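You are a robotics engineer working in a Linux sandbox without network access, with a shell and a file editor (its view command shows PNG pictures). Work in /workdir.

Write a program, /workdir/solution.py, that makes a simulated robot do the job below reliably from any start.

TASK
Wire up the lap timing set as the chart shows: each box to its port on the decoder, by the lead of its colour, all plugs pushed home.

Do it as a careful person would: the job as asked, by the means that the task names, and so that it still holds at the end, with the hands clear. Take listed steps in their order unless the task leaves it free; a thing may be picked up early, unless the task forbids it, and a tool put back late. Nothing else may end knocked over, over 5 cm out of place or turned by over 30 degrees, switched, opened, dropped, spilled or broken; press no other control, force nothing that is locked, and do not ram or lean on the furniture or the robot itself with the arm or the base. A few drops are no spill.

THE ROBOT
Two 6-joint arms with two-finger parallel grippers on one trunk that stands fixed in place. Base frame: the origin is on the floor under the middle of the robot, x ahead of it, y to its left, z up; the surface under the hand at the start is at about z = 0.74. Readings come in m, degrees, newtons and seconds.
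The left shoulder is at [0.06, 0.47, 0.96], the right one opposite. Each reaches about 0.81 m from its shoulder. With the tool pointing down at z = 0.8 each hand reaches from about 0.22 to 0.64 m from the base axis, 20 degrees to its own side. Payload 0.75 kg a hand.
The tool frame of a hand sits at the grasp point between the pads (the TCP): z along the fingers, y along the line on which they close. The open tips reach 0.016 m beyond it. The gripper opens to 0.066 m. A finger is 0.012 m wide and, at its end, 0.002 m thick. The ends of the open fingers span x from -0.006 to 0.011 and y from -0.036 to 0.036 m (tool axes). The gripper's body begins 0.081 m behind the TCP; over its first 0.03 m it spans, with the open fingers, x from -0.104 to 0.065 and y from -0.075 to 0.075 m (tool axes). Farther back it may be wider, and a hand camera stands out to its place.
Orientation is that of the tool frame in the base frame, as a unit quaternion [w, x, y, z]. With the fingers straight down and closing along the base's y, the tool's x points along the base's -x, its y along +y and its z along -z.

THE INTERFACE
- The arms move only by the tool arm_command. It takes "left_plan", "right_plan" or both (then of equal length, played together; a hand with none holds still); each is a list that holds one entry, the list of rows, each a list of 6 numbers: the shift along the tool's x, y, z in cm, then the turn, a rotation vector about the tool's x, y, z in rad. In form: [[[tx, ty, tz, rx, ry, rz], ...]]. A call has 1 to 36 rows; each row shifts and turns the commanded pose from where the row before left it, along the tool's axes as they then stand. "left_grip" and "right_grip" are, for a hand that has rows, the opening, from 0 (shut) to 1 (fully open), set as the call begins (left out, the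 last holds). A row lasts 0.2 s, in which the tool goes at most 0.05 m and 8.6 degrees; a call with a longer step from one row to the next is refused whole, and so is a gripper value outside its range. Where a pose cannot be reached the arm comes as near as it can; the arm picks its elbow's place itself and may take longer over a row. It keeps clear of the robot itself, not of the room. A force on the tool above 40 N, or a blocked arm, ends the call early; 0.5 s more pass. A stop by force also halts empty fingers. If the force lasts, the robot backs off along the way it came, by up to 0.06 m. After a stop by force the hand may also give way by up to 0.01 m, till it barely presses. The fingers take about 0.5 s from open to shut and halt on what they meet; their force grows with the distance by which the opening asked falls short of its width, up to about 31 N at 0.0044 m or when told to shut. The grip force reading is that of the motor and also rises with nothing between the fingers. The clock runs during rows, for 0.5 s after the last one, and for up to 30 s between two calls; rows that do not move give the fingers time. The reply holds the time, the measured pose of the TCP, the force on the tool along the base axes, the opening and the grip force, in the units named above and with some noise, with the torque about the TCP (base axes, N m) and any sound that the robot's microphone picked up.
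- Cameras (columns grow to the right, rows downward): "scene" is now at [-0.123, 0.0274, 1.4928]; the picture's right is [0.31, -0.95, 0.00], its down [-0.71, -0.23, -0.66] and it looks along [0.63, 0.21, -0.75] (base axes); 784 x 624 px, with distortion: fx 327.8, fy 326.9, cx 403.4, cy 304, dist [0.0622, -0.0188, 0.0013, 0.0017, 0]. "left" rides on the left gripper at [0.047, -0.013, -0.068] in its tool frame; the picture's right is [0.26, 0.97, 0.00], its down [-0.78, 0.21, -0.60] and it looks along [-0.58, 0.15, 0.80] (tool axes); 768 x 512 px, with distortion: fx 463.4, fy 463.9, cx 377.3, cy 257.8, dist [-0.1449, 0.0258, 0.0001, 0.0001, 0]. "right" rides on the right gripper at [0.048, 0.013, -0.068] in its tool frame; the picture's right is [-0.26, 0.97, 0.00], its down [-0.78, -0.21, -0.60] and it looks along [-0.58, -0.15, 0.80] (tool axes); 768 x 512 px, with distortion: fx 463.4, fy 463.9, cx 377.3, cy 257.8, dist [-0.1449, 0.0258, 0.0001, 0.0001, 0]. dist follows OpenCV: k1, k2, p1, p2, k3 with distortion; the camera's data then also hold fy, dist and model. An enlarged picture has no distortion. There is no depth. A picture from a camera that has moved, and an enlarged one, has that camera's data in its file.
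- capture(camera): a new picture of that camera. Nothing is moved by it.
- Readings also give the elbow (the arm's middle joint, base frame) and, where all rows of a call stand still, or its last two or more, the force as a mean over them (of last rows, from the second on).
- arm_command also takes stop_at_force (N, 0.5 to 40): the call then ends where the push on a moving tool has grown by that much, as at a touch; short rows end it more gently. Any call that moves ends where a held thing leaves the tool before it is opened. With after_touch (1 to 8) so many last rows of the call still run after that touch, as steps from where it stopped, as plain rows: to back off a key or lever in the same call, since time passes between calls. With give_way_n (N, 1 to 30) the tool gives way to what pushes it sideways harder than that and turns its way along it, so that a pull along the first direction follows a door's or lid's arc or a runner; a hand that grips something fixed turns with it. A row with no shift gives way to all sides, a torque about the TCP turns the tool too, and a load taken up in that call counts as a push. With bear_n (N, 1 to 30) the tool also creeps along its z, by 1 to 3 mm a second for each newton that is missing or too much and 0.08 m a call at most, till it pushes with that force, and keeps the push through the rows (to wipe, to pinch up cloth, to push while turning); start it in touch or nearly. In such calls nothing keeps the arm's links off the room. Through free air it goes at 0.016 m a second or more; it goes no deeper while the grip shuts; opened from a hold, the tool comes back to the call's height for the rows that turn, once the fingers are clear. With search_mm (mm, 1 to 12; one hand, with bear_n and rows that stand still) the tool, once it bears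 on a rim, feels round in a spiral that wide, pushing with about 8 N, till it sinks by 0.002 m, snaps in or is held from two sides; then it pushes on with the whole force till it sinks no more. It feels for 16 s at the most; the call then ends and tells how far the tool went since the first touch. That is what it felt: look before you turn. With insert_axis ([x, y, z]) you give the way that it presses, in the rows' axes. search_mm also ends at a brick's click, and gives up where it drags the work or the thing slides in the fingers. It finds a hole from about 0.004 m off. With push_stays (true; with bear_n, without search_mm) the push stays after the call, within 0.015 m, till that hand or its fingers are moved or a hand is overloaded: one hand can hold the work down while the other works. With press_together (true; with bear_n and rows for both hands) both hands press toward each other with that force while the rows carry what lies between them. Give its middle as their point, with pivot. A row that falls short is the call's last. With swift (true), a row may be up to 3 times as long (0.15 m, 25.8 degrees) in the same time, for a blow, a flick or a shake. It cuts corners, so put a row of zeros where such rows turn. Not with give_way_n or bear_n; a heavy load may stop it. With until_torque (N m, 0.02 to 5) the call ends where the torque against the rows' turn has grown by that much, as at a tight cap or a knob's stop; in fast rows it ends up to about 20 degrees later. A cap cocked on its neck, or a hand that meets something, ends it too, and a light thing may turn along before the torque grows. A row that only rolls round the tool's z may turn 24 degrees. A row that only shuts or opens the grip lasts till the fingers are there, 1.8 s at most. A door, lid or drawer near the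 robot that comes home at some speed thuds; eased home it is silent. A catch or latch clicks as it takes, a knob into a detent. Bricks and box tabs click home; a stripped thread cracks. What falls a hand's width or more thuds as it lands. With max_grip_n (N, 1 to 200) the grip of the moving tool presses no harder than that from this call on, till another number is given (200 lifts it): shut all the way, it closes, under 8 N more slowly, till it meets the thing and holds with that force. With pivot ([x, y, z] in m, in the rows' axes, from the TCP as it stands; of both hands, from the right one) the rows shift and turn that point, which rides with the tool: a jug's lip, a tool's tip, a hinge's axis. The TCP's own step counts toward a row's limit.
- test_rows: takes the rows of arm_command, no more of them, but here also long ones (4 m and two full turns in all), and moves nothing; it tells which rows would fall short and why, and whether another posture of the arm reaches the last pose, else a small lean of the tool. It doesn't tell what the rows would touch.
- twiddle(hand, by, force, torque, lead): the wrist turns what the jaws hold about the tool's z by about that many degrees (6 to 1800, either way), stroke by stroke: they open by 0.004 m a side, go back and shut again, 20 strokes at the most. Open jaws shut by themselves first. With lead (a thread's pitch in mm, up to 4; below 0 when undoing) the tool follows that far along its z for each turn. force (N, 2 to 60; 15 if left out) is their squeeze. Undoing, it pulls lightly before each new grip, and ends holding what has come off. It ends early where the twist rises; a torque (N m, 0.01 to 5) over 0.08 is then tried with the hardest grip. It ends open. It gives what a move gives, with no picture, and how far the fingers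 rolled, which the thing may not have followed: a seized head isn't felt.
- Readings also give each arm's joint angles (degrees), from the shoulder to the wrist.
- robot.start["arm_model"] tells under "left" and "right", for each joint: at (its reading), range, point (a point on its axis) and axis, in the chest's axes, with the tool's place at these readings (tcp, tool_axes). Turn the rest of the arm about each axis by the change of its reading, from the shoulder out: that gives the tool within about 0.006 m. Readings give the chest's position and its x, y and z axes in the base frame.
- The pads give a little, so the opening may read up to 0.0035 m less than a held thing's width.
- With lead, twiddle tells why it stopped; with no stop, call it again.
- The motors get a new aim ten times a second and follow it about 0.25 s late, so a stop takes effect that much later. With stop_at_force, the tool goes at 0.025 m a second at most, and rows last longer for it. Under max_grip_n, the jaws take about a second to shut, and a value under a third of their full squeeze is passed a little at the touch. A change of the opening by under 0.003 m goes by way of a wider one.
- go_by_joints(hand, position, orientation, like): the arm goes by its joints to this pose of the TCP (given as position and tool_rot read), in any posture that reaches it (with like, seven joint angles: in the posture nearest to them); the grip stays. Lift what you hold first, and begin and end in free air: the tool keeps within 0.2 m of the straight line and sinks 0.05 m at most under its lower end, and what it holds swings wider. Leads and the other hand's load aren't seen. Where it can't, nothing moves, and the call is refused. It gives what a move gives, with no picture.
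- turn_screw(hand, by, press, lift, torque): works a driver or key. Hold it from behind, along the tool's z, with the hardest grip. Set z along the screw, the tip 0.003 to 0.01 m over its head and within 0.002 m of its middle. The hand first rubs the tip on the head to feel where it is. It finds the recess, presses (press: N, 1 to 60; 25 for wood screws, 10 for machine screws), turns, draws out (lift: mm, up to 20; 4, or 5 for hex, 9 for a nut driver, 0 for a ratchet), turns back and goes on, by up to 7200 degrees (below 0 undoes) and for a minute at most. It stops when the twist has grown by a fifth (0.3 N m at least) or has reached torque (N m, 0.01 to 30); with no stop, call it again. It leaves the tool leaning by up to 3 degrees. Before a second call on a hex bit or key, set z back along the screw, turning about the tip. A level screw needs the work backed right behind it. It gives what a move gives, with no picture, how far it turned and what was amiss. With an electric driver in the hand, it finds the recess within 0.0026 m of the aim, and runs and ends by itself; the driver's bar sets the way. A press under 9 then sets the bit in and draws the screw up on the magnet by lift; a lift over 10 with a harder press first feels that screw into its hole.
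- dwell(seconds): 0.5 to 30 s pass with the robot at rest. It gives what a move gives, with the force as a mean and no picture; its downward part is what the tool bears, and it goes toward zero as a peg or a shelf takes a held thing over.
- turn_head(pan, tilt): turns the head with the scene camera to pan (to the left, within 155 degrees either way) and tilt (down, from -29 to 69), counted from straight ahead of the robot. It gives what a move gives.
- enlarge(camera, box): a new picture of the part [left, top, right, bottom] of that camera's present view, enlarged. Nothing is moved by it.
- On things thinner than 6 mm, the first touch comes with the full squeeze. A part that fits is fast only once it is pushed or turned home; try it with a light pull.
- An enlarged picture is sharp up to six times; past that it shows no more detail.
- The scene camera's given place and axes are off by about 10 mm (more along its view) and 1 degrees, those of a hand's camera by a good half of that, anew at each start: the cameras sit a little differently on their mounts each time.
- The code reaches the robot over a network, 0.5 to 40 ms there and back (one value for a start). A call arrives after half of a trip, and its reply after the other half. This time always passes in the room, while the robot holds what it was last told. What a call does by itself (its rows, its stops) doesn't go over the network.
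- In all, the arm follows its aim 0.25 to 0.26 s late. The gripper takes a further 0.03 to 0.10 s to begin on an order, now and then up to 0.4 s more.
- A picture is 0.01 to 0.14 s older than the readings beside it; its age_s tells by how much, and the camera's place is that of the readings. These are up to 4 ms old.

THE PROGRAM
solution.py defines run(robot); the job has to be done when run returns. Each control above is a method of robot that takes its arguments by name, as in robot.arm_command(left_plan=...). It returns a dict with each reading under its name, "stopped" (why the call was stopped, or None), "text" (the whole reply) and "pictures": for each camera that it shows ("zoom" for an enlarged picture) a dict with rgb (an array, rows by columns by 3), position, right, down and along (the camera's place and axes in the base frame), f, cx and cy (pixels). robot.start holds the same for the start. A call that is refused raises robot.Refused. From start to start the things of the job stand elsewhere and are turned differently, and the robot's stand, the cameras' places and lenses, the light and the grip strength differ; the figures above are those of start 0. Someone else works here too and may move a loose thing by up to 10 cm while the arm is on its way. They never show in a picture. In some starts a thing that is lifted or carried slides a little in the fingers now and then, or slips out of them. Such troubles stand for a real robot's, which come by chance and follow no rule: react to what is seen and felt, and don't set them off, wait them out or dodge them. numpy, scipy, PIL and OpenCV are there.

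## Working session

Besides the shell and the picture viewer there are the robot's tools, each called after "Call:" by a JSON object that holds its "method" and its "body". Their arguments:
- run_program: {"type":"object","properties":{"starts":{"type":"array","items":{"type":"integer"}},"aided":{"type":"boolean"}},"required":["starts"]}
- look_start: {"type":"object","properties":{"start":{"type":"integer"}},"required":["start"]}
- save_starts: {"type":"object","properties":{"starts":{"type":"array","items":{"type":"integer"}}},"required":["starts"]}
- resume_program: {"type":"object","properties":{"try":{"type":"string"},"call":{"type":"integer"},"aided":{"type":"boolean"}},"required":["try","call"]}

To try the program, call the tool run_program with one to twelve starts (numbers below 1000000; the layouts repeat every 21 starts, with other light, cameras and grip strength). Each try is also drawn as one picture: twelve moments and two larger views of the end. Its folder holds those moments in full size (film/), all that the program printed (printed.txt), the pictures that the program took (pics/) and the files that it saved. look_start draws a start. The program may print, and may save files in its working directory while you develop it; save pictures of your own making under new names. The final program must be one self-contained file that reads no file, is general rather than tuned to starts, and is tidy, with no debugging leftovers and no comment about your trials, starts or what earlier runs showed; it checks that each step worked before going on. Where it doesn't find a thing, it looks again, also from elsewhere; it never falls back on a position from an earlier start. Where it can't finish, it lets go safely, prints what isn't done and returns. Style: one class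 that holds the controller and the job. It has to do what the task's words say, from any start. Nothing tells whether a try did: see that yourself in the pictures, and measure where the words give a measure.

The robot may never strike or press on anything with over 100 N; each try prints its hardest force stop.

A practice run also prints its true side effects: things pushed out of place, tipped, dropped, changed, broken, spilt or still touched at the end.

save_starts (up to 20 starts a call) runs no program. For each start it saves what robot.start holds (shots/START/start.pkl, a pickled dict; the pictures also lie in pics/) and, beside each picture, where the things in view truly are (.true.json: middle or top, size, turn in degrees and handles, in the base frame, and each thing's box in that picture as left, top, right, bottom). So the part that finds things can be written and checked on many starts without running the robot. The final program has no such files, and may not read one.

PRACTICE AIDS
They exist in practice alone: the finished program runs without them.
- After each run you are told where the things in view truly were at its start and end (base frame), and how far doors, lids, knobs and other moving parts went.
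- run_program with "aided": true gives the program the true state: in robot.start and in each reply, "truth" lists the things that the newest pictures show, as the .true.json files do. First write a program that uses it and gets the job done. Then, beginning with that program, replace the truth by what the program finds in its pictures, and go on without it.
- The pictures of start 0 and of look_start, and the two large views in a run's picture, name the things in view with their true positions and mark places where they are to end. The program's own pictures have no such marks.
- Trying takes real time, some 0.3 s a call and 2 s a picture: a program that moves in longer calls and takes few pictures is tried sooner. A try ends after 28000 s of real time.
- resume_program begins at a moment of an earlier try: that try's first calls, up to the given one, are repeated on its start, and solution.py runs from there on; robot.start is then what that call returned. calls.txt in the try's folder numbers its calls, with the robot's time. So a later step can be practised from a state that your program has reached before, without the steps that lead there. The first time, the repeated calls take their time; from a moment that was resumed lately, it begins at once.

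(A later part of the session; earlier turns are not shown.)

```bash
cd /workdir; mkdir -p view; cat > montage.py <<'E'
import pickle, numpy as np, cv2, sys
def load(i): return pickle.load(open(f'shots/{i}/start.pkl','rb'))
if __name__=='__main__':
    for g in range(4):
        ims=[]
        for i in range(g*6,g*6+6):
            s=load(i); im=s['pictures']['scene']['rgb'][60:500,130:784].copy()
            cv2.putText(im,str(i),(5,25),0,0.8,(255,0,0),2); ims.append(im)
        m=np.vstack([np.hstack(ims[:3]),np.hstack(ims[3:])])
        cv2.imwrite(f'view/m{g}.png',m[...,::-1])
E
python3 montage.py
python3 - <<'E'
import json,pickle
for i in range(24):
    t=json.load(open(f'/workdir/shots/{i}/pics/000_scene.true.json'))
    s=pickle.load(open(f'/workdir/shots/{i}/start.pkl','rb'))
    print(i, s['left_position'],s['right_position'],s['head pan, tilt'],s['chest position'],s['pictures']['scene']['position'],s['pictures']['scene']['f'],s['pictures']['left']['f'],s['pictures']['right']['f'])
    for th in t['things']:
        if 'plug' in th['name']: print('    ',th['name'],th['centre'],th['size'],th['yaw'],th['tilt'])
        elif 'lead' not in th['name']: print('   OTHER',th)
E
```

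```text
0 [0.263, 0.1223, 1.0881] [0.3427, -0.0885, 1.0237] [18.1, 48.5] [0.0001, -0.0001, 0.9601] [-0.123   0.0274  1.4928] 327.8 463.4 463.4
     yellow plug [0.48, 0.197, 0.747] [0.014, 0.014, 0.07] -108.0 90
     yellow plug [0.46, 0.136, 0.747] [0.014, 0.014, 0.07] -108.0 90
     red plug [0.376, 0.428, 0.747] [0.014, 0.014, 0.05] -78.0 90
     red plug [0.389, 0.366, 0.747] [0.014, 0.014, 0.05] -78.0 90
     blue plug [0.383, -0.069, 0.746] [0.016, 0.012, 0.049] -76.0 90
     blue plug [0.399, -0.131, 0.746] [0.016, 0.012, 0.049] -77.0 89
     green plug [0.449, -0.177, 0.747] [0.014, 0.014, 0.054] -79.0 90
     green plug [0.46, -0.239, 0.747] [0.014, 0.014, 0.054] -80.0 90
     white plug [0.444, 0.075, 0.747] [0.014, 0.014, 0.054] -73.0 90
     white plug [0.462, 0.014, 0.747] [0.014, 0.014, 0.054] -73.0 90
1 [0.3305, 0.1283, 1.0558] [0.3593, -0.2141, 1.0414] [-3.8, 61.8] [-0.0002, -0.0, 0.96] [-0.1354 -0.0048  1.4741] 304.7 463.4 463.4
     yellow plug [0.434, 0.197, 0.747] [0.014, 0.014, 0.07] -64.0 90
     yellow plug [0.462, 0.139, 0.747] [0.014, 0.014, 0.07] -64.0 90
     red plug [0.439, 0.372, 0.747] [0.014, 0.014, 0.05] -73.0 90
     red plug [0.457, 0.311, 0.747] [0.014, 0.014, 0.05] -73.0 90
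     blue plug [0.448, -0.236, 0.746] [0.016, 0.012, 0.049] -72.0 90
     blue plug [0.467, -0.297, 0.746] [0.016, 0.012, 0.049] -72.0 90
     green plug [0.37, -0.359, 0.747] [0.014, 0.014, 0.054] -97.0 90
     green plug [0.363, -0.42, 0.747] [0.014, 0.014, 0.054] -97.0 90
     white plug [0.449, -0.078, 0.747] [0.014, 0.014, 0.054] -81.0 90
     white plug [0.46, -0.141, 0.747] [0.014, 0.014, 0.054] -81.0 90
2 [0.3789, 0.177, 0.9908] [0.3327, -0.122, 0.9914] [5.7, 52.4] [-0.0001, -0.0001, 0.96] [-0.1235  0.0084  1.4871] 370.0 463.4 463.4
     yellow plug [0.377, 0.229, 0.747] [0.014, 0.014, 0.07] -77.0 90
     yellow plug [0.391, 0.167, 0.747] [0.014, 0.014, 0.07] -77.0 90
     red plug [0.47, 0.418, 0.747] [0.014, 0.014, 0.05] -117.0 90
     red plug [0.441, 0.361, 0.747] [0.014, 0.014, 0.05] -117.0 90
     blue plug [0.432, -0.114, 0.746] [0.016, 0.012, 0.049] -59.0 90
     blue plug [0.466, -0.169, 0.746] [0.016, 0.012, 0.049] -59.0 90
     green plug [0.395, -0.288, 0.747] [0.014, 0.014, 0.054] -67.0 90
     green plug [0.42, -0.347, 0.747] [0.014, 0.014, 0.054] -67.0 90
     white plug [0.451, 0.077, 0.747] [0.014, 0.014, 0.054] -77.0 90
     white plug [0.466, 0.015, 0.747] [0.014, 0.014, 0.054] -77.0 90
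3 [0.3675, 0.2596, 1.0834] [0.3476, -0.065, 0.9896] [3.1, 43.8] [0.0001, -0.0, 0.9602] [-0.114   0.005   1.5003] 300.3 463.4 463.4
     yellow plug [0.389, 0.271, 0.747] [0.014, 0.014, 0.07] -85.0 90
     yellow plug [0.395, 0.207, 0.747] [0.014, 0.014, 0.07] -85.0 90
     red plug [0.431, 0.382, 0.747] [0.014, 0.014, 0.05] -120.0 90
     red plug [0.4, 0.327, 0.747] [0.014, 0.014, 0.05] -120.0 90
     blue plug [0.399, -0.088, 0.747] [0.016, 0.012, 0.049] -122.0 88
     blue plug [0.366, -0.141, 0.746] [0.016, 0.012, 0.049] -120.0 90
     green plug [0.427, -0.307, 0.747] [0.014, 0.014, 0.054] -99.0 90
     green plug [0.416, -0.37, 0.747] [0.014, 0.014, 0.054] -99.0 90
     white plug [0.384, 0.054, 0.747] [0.014, 0.014, 0.054] -60.0 90
     white plug [0.41, -0.004, 0.747] [0.014, 0.014, 0.054] -67.0 90
4 [0.3477, 0.2329, 1.0445] [0.3477, -0.0653, 0.9894] [6.5, 48.9] [-0.0002, -0.0, 0.9602] [-0.1196  0.01    1.4922] 358.5 463.4 463.4
     yellow plug [0.407, 0.235, 0.747] [0.014, 0.014, 0.07] -115.0 90
     yellow plug [0.382, 0.176, 0.747] [0.014, 0.014, 0.07] -114.0 90
     red plug [0.422, 0.377, 0.747] [0.014, 0.014, 0.05] -104.0 90
     red plug [0.405, 0.314, 0.747] [0.014, 0.014, 0.05] -105.0 90
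     blue plug [0.386, -0.035, 0.746] [0.016, 0.012, 0.049] -87.0 90
     blue plug [0.389, -0.099, 0.746] [0.016, 0.012, 0.049] -87.0 90
     green plug [0.389, -0.266, 0.747] [0.014, 0.014, 0.054] -72.0 90
     green plug [0.409, -0.327, 0.747] [0.014, 0.014, 0.054] -72.0 90
     white plug [0.446, 0.105, 0.747] [0.014, 0.014, 0.054] -121.0 90
     white plug [0.413, 0.051, 0.747] [0.014, 0.014, 0.054] -121.0 90
5 [0.2848, 0.0561, 1.0659] [0.3389, -0.2456, 1.0847] [-13.8, 54.9] [-0.0001, -0.0001, 0.9601] [-0.1285 -0.0193  1.4834] 356.1 463.4 463.4
     yellow plug [0.423, 0.129, 0.747] [0.014, 0.014, 0.07] -70.0 90
     yellow plug [0.444, 0.073, 0.747] [0.014, 0.014, 0.07] -65.0 90
     red plug [0.446, 0.264, 0.747] [0.014, 0.014, 0.05] -85.0 90
     red plug [0.451, 0.2, 0.747] [0.014, 0.014, 0.05] -85.0 90
     blue plug [0.431, -0.2, 0.746] [0.016, 0.012, 0.049] -122.0 90
     blue plug [0.397, -0.254, 0.746] [0.016, 0.012, 0.049] -122.0 90
     green plug [0.345, -0.355, 0.747] [0.014, 0.014, 0.054] -63.0 90
     green plug [0.374, -0.411, 0.747] [0.014, 0.014, 0.054] -63.0 90
     white plug [0.438, 0.019, 0.747] [0.014, 0.014, 0.054] -92.0 88
     white plug [0.43, -0.041, 0.747] [0.014, 0.014, 0.054] -97.0 90
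6 [0.3759, 0.1837, 1.0157] [0.3355, -0.1137, 1.0312] [2.0, 45.3] [-0.0001, -0.0001, 0.9601] [-0.1153  0.0031  1.4979] 315.9 463.4 463.4
     yellow plug [0.427, 0.225, 0.747] [0.014, 0.014, 0.07] -79.0 90
     yellow plug [0.442, 0.166, 0.747] [0.014, 0.014, 0.07] -84.0 90
     red plug [0.43, 0.384, 0.747] [0.014, 0.014, 0.05] -108.0 90
     red plug [0.41, 0.324, 0.747] [0.014, 0.014, 0.05] -108.0 90
     blue plug [0.461, -0.027, 0.746] [0.016, 0.012, 0.049] -96.0 90
     blue plug [0.454, -0.09, 0.746] [0.016, 0.012, 0.049] -96.0 90
     green plug [0.453, -0.185, 0.747] [0.014, 0.014, 0.054] -70.0 90
     green plug [0.475, -0.245, 0.747] [0.014, 0.014, 0.054] -70.0 90
     white plug [0.455, 0.103, 0.747] [0.014, 0.014, 0.054] -121.0 90
     white plug [0.406, 0.044, 0.747] [0.014, 0.014, 0.054] -122.0 90
7 [0.3407, 0.0953, 0.9899] [0.4104, -0.2585, 1.0266] [-3.9, 60.8] [-0.0, -0.0001, 0.96] [-0.1341 -0.005   1.4755] 300.5 463.4 463.4
     yellow plug [0.445, 0.123, 0.747] [0.014, 0.014, 0.07] -73.0 90
     yellow plug [0.461, 0.061, 0.747] [0.014, 0.014, 0.07] -81.0 90
     red plug [0.483, 0.298, 0.747] [0.014, 0.014, 0.05] -125.0 90
     red plug [0.446, 0.246, 0.747] [0.014, 0.014, 0.05] -125.0 90
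     blue plug [0.436, -0.167, 0.746] [0.016, 0.012, 0.049] -73.0 90
     blue plug [0.454, -0.229, 0.746] [0.016, 0.012, 0.049] -73.0 90
     green plug [0.476, -0.414, 0.747] [0.014, 0.014, 0.054] -125.0 90
     green plug [0.44, -0.467, 0.747] [0.014, 0.014, 0.054] -125.0 90
     white plug [0.477, 0.006, 0.747] [0.014, 0.014, 0.054] -84.0 90
     white plug [0.484, -0.058, 0.747] [0.014, 0.014, 0.054] -84.0 90
8 [0.334, 0.117, 0.9902] [0.2692, -0.1074, 1.0615] [6.0, 52.3] [0.0, -0.0002, 0.9599] [-0.1234  0.0088  1.4872] 351.4 463.4 463.4
     yellow plug [0.364, 0.207, 0.747] [0.014, 0.014, 0.07] -87.0 90
     yellow plug [0.368, 0.139, 0.747] [0.014, 0.014, 0.07] -87.0 90
     red plug [0.414, 0.408, 0.747] [0.014, 0.014, 0.05] -73.0 90
     red plug [0.432, 0.347, 0.747] [0.014, 0.014, 0.05] -73.0 90
     blue plug [0.395, -0.119, 0.746] [0.016, 0.012, 0.049] -63.0 90
     blue plug [0.422, -0.177, 0.746] [0.016, 0.012, 0.049] -64.0 90
     green plug [0.393, -0.281, 0.747] [0.014, 0.014, 0.054] -86.0 89
     green plug [0.399, -0.339, 0.747] [0.014, 0.014, 0.054] -87.0 90
     white plug [0.372, 0.058, 0.747] [0.014, 0.014, 0.054] -96.0 90
     white plug [0.374, -0.006, 0.747] [0.014, 0.014, 0.054] -92.0 90
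9 [0.3328, 0.1215, 1.0295] [0.3667, -0.2009, 1.0338] [-10.5, 53.2] [-0.0, -0.0, 0.9599] [-0.1254 -0.0151  1.4858] 304.3 463.4 463.4
     yellow plug [0.374, 0.195, 0.747] [0.014, 0.014, 0.07] -121.0 90
     yellow plug [0.339, 0.144, 0.747] [0.014, 0.014, 0.07] -124.0 90
     red plug [0.423, 0.33, 0.747] [0.014, 0.014, 0.05] -102.0 90
     red plug [0.408, 0.268, 0.747] [0.014, 0.014, 0.05] -100.0 90
     blue plug [0.391, -0.191, 0.746] [0.016, 0.012, 0.049] -97.0 90
     blue plug [0.383, -0.254, 0.746] [0.016, 0.012, 0.049] -97.0 90
     green plug [0.396, -0.329, 0.747] [0.014, 0.014, 0.054] -70.0 90
     green plug [0.418, -0.388, 0.747] [0.014, 0.014, 0.054] -70.0 90
     white plug [0.403, -0.047, 0.747] [0.014, 0.014, 0.054] -99.0 90
     white plug [0.393, -0.11, 0.747] [0.014, 0.014, 0.054] -99.0 90
10 [0.3314, 0.1244, 0.9907] [0.3086, -0.1744, 1.0864] [-9.7, 53.5] [-0.0002, 0.0, 0.96] [-0.1256 -0.0139  1.4854] 344.3 463.4 463.4
     yellow plug [0.416, 0.16, 0.747] [0.014, 0.014, 0.07] -76.0 90
     yellow plug [0.455, 0.107, 0.747] [0.014, 0.014, 0.07] -70.0 88
     red plug [0.384, 0.302, 0.747] [0.014, 0.014, 0.05] -61.0 90
     red plug [0.415, 0.247, 0.747] [0.014, 0.014, 0.05] -69.0 90
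     blue plug [0.428, -0.206, 0.746] [0.016, 0.012, 0.049] -116.0 90
     blue plug [0.401, -0.263, 0.746] [0.016, 0.012, 0.049] -116.0 90
     green plug [0.477, -0.272, 0.747] [0.014, 0.014, 0.054] -121.0 90
     green plug [0.444, -0.326, 0.747] [0.014, 0.014, 0.054] -121.0 90
     white plug [0.461, -0.001, 0.747] [0.014, 0.014, 0.054] -122.0 90
     white plug [0.426, -0.055, 0.747] [0.014, 0.014, 0.054] -122.0 90
11 [0.3331, 0.1197, 0.9903] [0.3203, -0.1516, 1.0427] [-0.9, 40.6] [-0.0002, 0.0001, 0.96] [-1.1100e-01 -1.5000e-03  1.5056e+00] 298.5 463.4 463.4
     yellow plug [0.47, 0.166, 0.747] [0.014, 0.014, 0.07] -84.0 90
     yellow plug [0.477, 0.103, 0.747] [0.014, 0.014, 0.07] -84.0 90
     red plug [0.458, 0.326, 0.747] [0.014, 0.014, 0.05] -75.0 90
     red plug [0.475, 0.265, 0.747] [0.014, 0.014, 0.05] -75.0 90
     blue plug [0.458, -0.133, 0.746] [0.016, 0.012, 0.049] -92.0 90
     blue plug [0.456, -0.197, 0.746] [0.016, 0.012, 0.049] -92.0 90
     green plug [0.424, -0.38, 0.747] [0.014, 0.014, 0.054] -67.0 90
     green plug [0.449, -0.439, 0.747] [0.014, 0.014, 0.054] -67.0 90
     white plug [0.442, 0.036, 0.747] [0.014, 0.014, 0.054] -92.0 90
     white plug [0.438, -0.027, 0.747] [0.014, 0.014, 0.054] -95.0 90
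12 [0.3397, 0.2446, 1.1045] [0.3439, -0.0829, 1.0296] [-9.2, 54.1] [0.0, -0.0001, 0.96] [-0.1262 -0.013   1.4845] 297.7 463.4 463.4
     yellow plug [0.386, 0.192, 0.747] [0.014, 0.014, 0.07] -81.0 90
     yellow plug [0.413, 0.146, 0.747] [0.014, 0.014, 0.07] -79.0 90
     red plug [0.445, 0.368, 0.747] [0.014, 0.014, 0.05] -62.0 90
     red plug [0.476, 0.312, 0.747] [0.014, 0.014, 0.05] -61.0 90
     blue plug [0.404, -0.034, 0.746] [0.016, 0.012, 0.049] -58.0 90
     blue plug [0.437, -0.089, 0.746] [0.016, 0.012, 0.049] -58.0 90
     green plug [0.476, -0.188, 0.747] [0.014, 0.014, 0.054] -86.0 90
     green plug [0.479, -0.251, 0.747] [0.014, 0.014, 0.054] -87.0 90
     white plug [0.46, 0.078, 0.747] [0.014, 0.014, 0.054] -106.0 90
     white plug [0.443, 0.017, 0.747] [0.014, 0.014, 0.054] -106.0 90
13 [0.345, 0.237, 1.0882] [0.3437, -0.085, 1.0156] [4.1, 54.8] [-0.0, 0.0001, 0.96] [-0.1261  0.0058  1.4836] 342.1 463.4 463.4
     yellow plug [0.385, 0.2, 0.747] [0.014, 0.014, 0.07] -103.0 89
     yellow plug [0.365, 0.139, 0.747] [0.014, 0.014, 0.07] -102.0 90
     red plug [0.402, 0.327, 0.747] [0.014, 0.014, 0.05] -79.0 90
     red plug [0.414, 0.265, 0.747] [0.014, 0.014, 0.05] -79.0 90
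     blue plug [0.423, -0.056, 0.746] [0.016, 0.012, 0.049] -118.0 90
     blue plug [0.391, -0.112, 0.746] [0.016, 0.012, 0.049] -119.0 90
     green plug [0.38, -0.268, 0.747] [0.014, 0.014, 0.054] -53.0 90
     green plug [0.419, -0.319, 0.747] [0.014, 0.014, 0.054] -53.0 90
     white plug [0.401, 0.097, 0.747] [0.014, 0.014, 0.054] -88.0 90
     white plug [0.398, 0.035, 0.747] [0.014, 0.014, 0.054] -94.0 89
14 [0.3458, 0.2367, 1.0692] [0.3468, -0.0712, 1.0157] [4.0, 49.4] [0.0, -0.0, 0.9599] [-0.1198  0.0061  1.4916] 350.3 463.4 463.4
     yellow plug [0.445, 0.224, 0.747] [0.014, 0.014, 0.07] -90.0 90
     yellow plug [0.42, 0.149, 0.747] [0.014, 0.014, 0.07] -96.0 90
     red plug [0.352, 0.424, 0.747] [0.014, 0.014, 0.05] -62.0 90
     red plug [0.381, 0.368, 0.747] [0.014, 0.014, 0.05] -62.0 90
     blue plug [0.413, -0.062, 0.746] [0.016, 0.012, 0.049] -109.0 90
     blue plug [0.391, -0.122, 0.746] [0.016, 0.012, 0.049] -111.0 90
     green plug [0.469, -0.2, 0.747] [0.014, 0.014, 0.054] -89.0 90
     green plug [0.471, -0.264, 0.747] [0.014, 0.014, 0.054] -89.0 90
     white plug [0.43, 0.063, 0.747] [0.014, 0.014, 0.054] -110.0 90
     white plug [0.366, 0.014, 0.747] [0.014, 0.014, 0.054] -115.0 90
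15 [0.2873, 0.0409, 1.0503] [0.39, -0.324, 1.0985] [-15.2, 50.6] [0.0001, 0.0, 0.96] [-0.124  -0.0225  1.4896] 369.8 463.4 463.4
     yellow plug [0.403, 0.062, 0.747] [0.014, 0.014, 0.07] -70.0 90
     yellow plug [0.425, 0.002, 0.747] [0.014, 0.014, 0.07] -74.0 90
     red plug [0.396, 0.201, 0.747] [0.014, 0.014, 0.05] -83.0 90
     red plug [0.404, 0.138, 0.747] [0.014, 0.014, 0.05] -83.0 90
     blue plug [0.427, -0.191, 0.746] [0.016, 0.012, 0.049] -93.0 90
     blue plug [0.423, -0.254, 0.746] [0.016, 0.012, 0.049] -93.0 90
     green plug [0.423, -0.352, 0.747] [0.014, 0.014, 0.054] -76.0 90
     green plug [0.438, -0.414, 0.747] [0.014, 0.014, 0.054] -76.0 90
     white plug [0.371, -0.061, 0.747] [0.014, 0.014, 0.054] -73.0 89
     white plug [0.368, -0.143, 0.747] [0.014, 0.014, 0.054] -82.0 89
16 [0.3336, 0.1187, 0.9904] [0.3293, -0.1307, 1.0562] [4.0, 52.9] [0.0001, 0.0, 0.9601] [-0.1239  0.0058  1.4863] 380.8 463.4 463.4
     yellow plug [0.361, 0.137, 0.747] [0.014, 0.014, 0.07] -61.0 90
     yellow plug [0.389, 0.078, 0.747] [0.014, 0.014, 0.07] -59.0 89
     red plug [0.419, 0.381, 0.747] [0.014, 0.014, 0.05] -101.0 90
     red plug [0.407, 0.318, 0.747] [0.014, 0.014, 0.05] -101.0 90
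     blue plug [0.401, -0.073, 0.746] [0.016, 0.012, 0.049] -112.0 90
     blue plug [0.377, -0.133, 0.746] [0.016, 0.012, 0.049] -111.0 90
     green plug [0.422, -0.345, 0.747] [0.014, 0.014, 0.054] -124.0 90
     green plug [0.386, -0.397, 0.747] [0.014, 0.014, 0.054] -124.0 90
     white plug [0.407, 0.032, 0.747] [0.014, 0.014, 0.054] -90.0 90
     white plug [0.406, -0.031, 0.747] [0.014, 0.014, 0.054] -91.0 90
17 [0.332, 0.1234, 1.0234] [0.4093, -0.2141, 0.9907] [-5.7, 59.4] [0.0001, -0.0001, 0.9598] [-0.1323 -0.0074  1.4772] 317.1 463.4 463.4
     yellow plug [0.406, 0.205, 0.747] [0.014, 0.014, 0.07] -65.0 90
     yellow plug [0.434, 0.148, 0.747] [0.014, 0.014, 0.07] -65.0 90
     red plug [0.423, 0.373, 0.747] [0.014, 0.014, 0.05] -109.0 90
     red plug [0.402, 0.313, 0.747] [0.014, 0.014, 0.05] -109.0 90
     blue plug [0.337, -0.112, 0.746] [0.016, 0.012, 0.049] -52.0 90
     blue plug [0.378, -0.16, 0.746] [0.016, 0.012, 0.049] -52.0 90
     green plug [0.45, -0.286, 0.747] [0.014, 0.014, 0.054] -80.0 90
     green plug [0.436, -0.328, 0.747] [0.014, 0.014, 0.054] -74.0 90
     white plug [0.385, 0.087, 0.747] [0.014, 0.014, 0.054] -89.0 88
     white plug [0.386, 0.023, 0.747] [0.014, 0.014, 0.054] -89.0 90
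   OTHER {'name': 'wiring chart', 'centre': [0.784, 0.0, 0.933], 'size': [0.42, 0.19, 0.385], 'yaw': -90.0, 'tilt': 0, 'foot_top_z': [0.74, 1.125], 'box': [272, 27, 444, 206]}
18 [0.34, 0.0995, 0.9903] [0.3525, -0.2251, 1.0411] [4.2, 54.8] [0.0, 0.0001, 0.9601] [-0.1261  0.006   1.4836] 362.6 463.4 463.4
     yellow plug [0.385, 0.13, 0.747] [0.014, 0.014, 0.07] -76.0 90
     yellow plug [0.4, 0.068, 0.747] [0.014, 0.014, 0.07] -76.0 90
     red plug [0.455, 0.32, 0.747] [0.014, 0.014, 0.05] -91.0 90
     red plug [0.455, 0.256, 0.747] [0.014, 0.014, 0.05] -91.0 90
     blue plug [0.399, -0.158, 0.746] [0.016, 0.012, 0.049] -89.0 90
     blue plug [0.4, -0.222, 0.746] [0.016, 0.012, 0.049] -89.0 90
     green plug [0.461, -0.346, 0.747] [0.014, 0.014, 0.054] -110.0 90
     green plug [0.439, -0.406, 0.747] [0.014, 0.014, 0.054] -110.0 90
     white plug [0.476, 0.003, 0.747] [0.014, 0.014, 0.054] -109.0 90
     white plug [0.455, -0.058, 0.747] [0.014, 0.014, 0.054] -109.0 90
19 [0.3284, 0.1323, 0.9908] [0.3182, -0.1561, 1.0314] [-11.0, 51.1] [-0.0001, -0.0001, 0.9602] [-0.1231 -0.0163  1.4889] 361.5 463.4 463.4
     yellow plug [0.405, 0.176, 0.747] [0.014, 0.014, 0.07] -73.0 90
     yellow plug [0.424, 0.115, 0.747] [0.014, 0.014, 0.07] -74.0 90
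     red plug [0.433, 0.285, 0.747] [0.014, 0.014, 0.05] -110.0 90
     red plug [0.41, 0.226, 0.747] [0.014, 0.014, 0.05] -110.0 90
     blue plug [0.347, -0.148, 0.746] [0.016, 0.012, 0.049] -60.0 90
     blue plug [0.378, -0.203, 0.746] [0.016, 0.012, 0.049] -68.0 90
     green plug [0.393, -0.322, 0.747] [0.014, 0.014, 0.054] -84.0 90
     green plug [0.399, -0.388, 0.747] [0.014, 0.014, 0.054] -86.0 90
     white plug [0.395, 0.026, 0.747] [0.014, 0.014, 0.054] -86.0 90
     white plug [0.4, -0.038, 0.747] [0.014, 0.014, 0.054] -86.0 90
20 [0.3216, 0.15, 1.0579] [0.3239, -0.1434, 1.0229] [-4.4, 57.7] [-0.0002, -0.0, 0.9602] [-0.1299 -0.0059  1.4795] 360.0 463.4 463.4
     yellow plug [0.398, 0.207, 0.747] [0.014, 0.014, 0.07] -75.0 90
     yellow plug [0.402, 0.136, 0.747] [0.014, 0.014, 0.07] -84.0 90
     red plug [0.397, 0.304, 0.747] [0.014, 0.014, 0.05] -88.0 90
     red plug [0.398, 0.235, 0.747] [0.014, 0.014, 0.05] -81.0 90
     blue plug [0.414, -0.08, 0.746] [0.016, 0.012, 0.049] -91.0 90
     blue plug [0.413, -0.144, 0.746] [0.016, 0.012, 0.049] -92.0 90
     green plug [0.379, -0.347, 0.747] [0.014, 0.014, 0.054] -107.0 90
     green plug [0.361, -0.408, 0.747] [0.014, 0.014, 0.054] -107.0 90
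     white plug [0.41, 0.082, 0.747] [0.014, 0.014, 0.054] -85.0 90
     white plug [0.424, 0.018, 0.747] [0.014, 0.014, 0.054] -82.0 90
21 [0.3791, 0.1751, 0.9913] [0.2814, -0.0705, 1.0699] [7.7, 53.9] [0.0, 0.0002, 0.96] [-0.1256  0.011   1.4848] 367.7 463.4 463.4
     yellow plug [0.48, 0.197, 0.747] [0.014, 0.014, 0.07] -108.0 90
     yellow plug [0.46, 0.136, 0.747] [0.014, 0.014, 0.07] -108.0 90
     red plug [0.376, 0.428, 0.747] [0.014, 0.014, 0.05] -78.0 90
     red plug [0.389, 0.366, 0.747] [0.014, 0.014, 0.05] -78.0 90
     blue plug [0.383, -0.069, 0.746] [0.016, 0.012, 0.049] -76.0 90
     blue plug [0.399, -0.131, 0.746] [0.016, 0.012, 0.049] -77.0 89
     green plug [0.449, -0.177, 0.747] [0.014, 0.014, 0.054] -79.0 90
     green plug [0.46, -0.239, 0.747] [0.014, 0.014, 0.054] -80.0 90
     white plug [0.444, 0.075, 0.747] [0.014, 0.014, 0.054] -73.0 90
     white plug [0.462, 0.014, 0.747] [0.014, 0.014, 0.054] -73.0 90
22 [0.343, 0.0904, 1.0359] [0.292, -0.2002, 1.1038] [1.8, 45.3] [0.0002, -0.0, 0.9601] [-0.1153  0.0029  1.4978] 298.5 463.4 463.4
     yellow plug [0.434, 0.197, 0.747] [0.014, 0.014, 0.07] -64.0 90
     yellow plug [0.462, 0.139, 0.747] [0.014, 0.014, 0.07] -64.0 90
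     red plug [0.438, 0.372, 0.747] [0.014, 0.014, 0.05] -73.0 90
     red plug [0.457, 0.311, 0.747] [0.014, 0.014, 0.05] -73.0 90
     blue plug [0.448, -0.236, 0.746] [0.016, 0.012, 0.049] -72.0 90
     blue plug [0.467, -0.297, 0.746] [0.016, 0.012, 0.049] -72.0 90
     green plug [0.37, -0.359, 0.747] [0.014, 0.014, 0.054] -97.0 90
     green plug [0.363, -0.42, 0.747] [0.014, 0.014, 0.054] -97.0 90
     white plug [0.449, -0.078, 0.747] [0.014, 0.014, 0.054] -81.0 90
     white plug [0.46, -0.14, 0.747] [0.014, 0.014, 0.054] -81.0 90
23 [0.3195, 0.1533, 1.0255] [0.3407, -0.0971, 0.9907] [1.3, 51.1] [0.0001, -0.0, 0.96] [-0.1216  0.0019  1.4889] 389.8 463.4 463.4
     yellow plug [0.377, 0.229, 0.747] [0.014, 0.014, 0.07] -77.0 90
     yellow plug [0.391, 0.167, 0.747] [0.014, 0.014, 0.07] -77.0 90
     red plug [0.47, 0.418, 0.747] [0.014, 0.014, 0.05] -117.0 90
     red plug [0.441, 0.361, 0.747] [0.014, 0.014, 0.05] -117.0 90
     blue plug [0.432, -0.114, 0.746] [0.016, 0.012, 0.049] -59.0 90
     blue plug [0.466, -0.169, 0.746] [0.016, 0.012, 0.049] -59.0 90
     green plug [0.395, -0.288, 0.747] [0.014, 0.014, 0.054] -67.0 90
     green plug [0.42, -0.347, 0.747] [0.014, 0.014, 0.054] -67.0 90
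     white plug [0.451, 0.077, 0.747] [0.014, 0.014, 0.054] -77.0 90
     white plug [0.466, 0.015, 0.747] [0.014, 0.014, 0.054] -77.0 90
```

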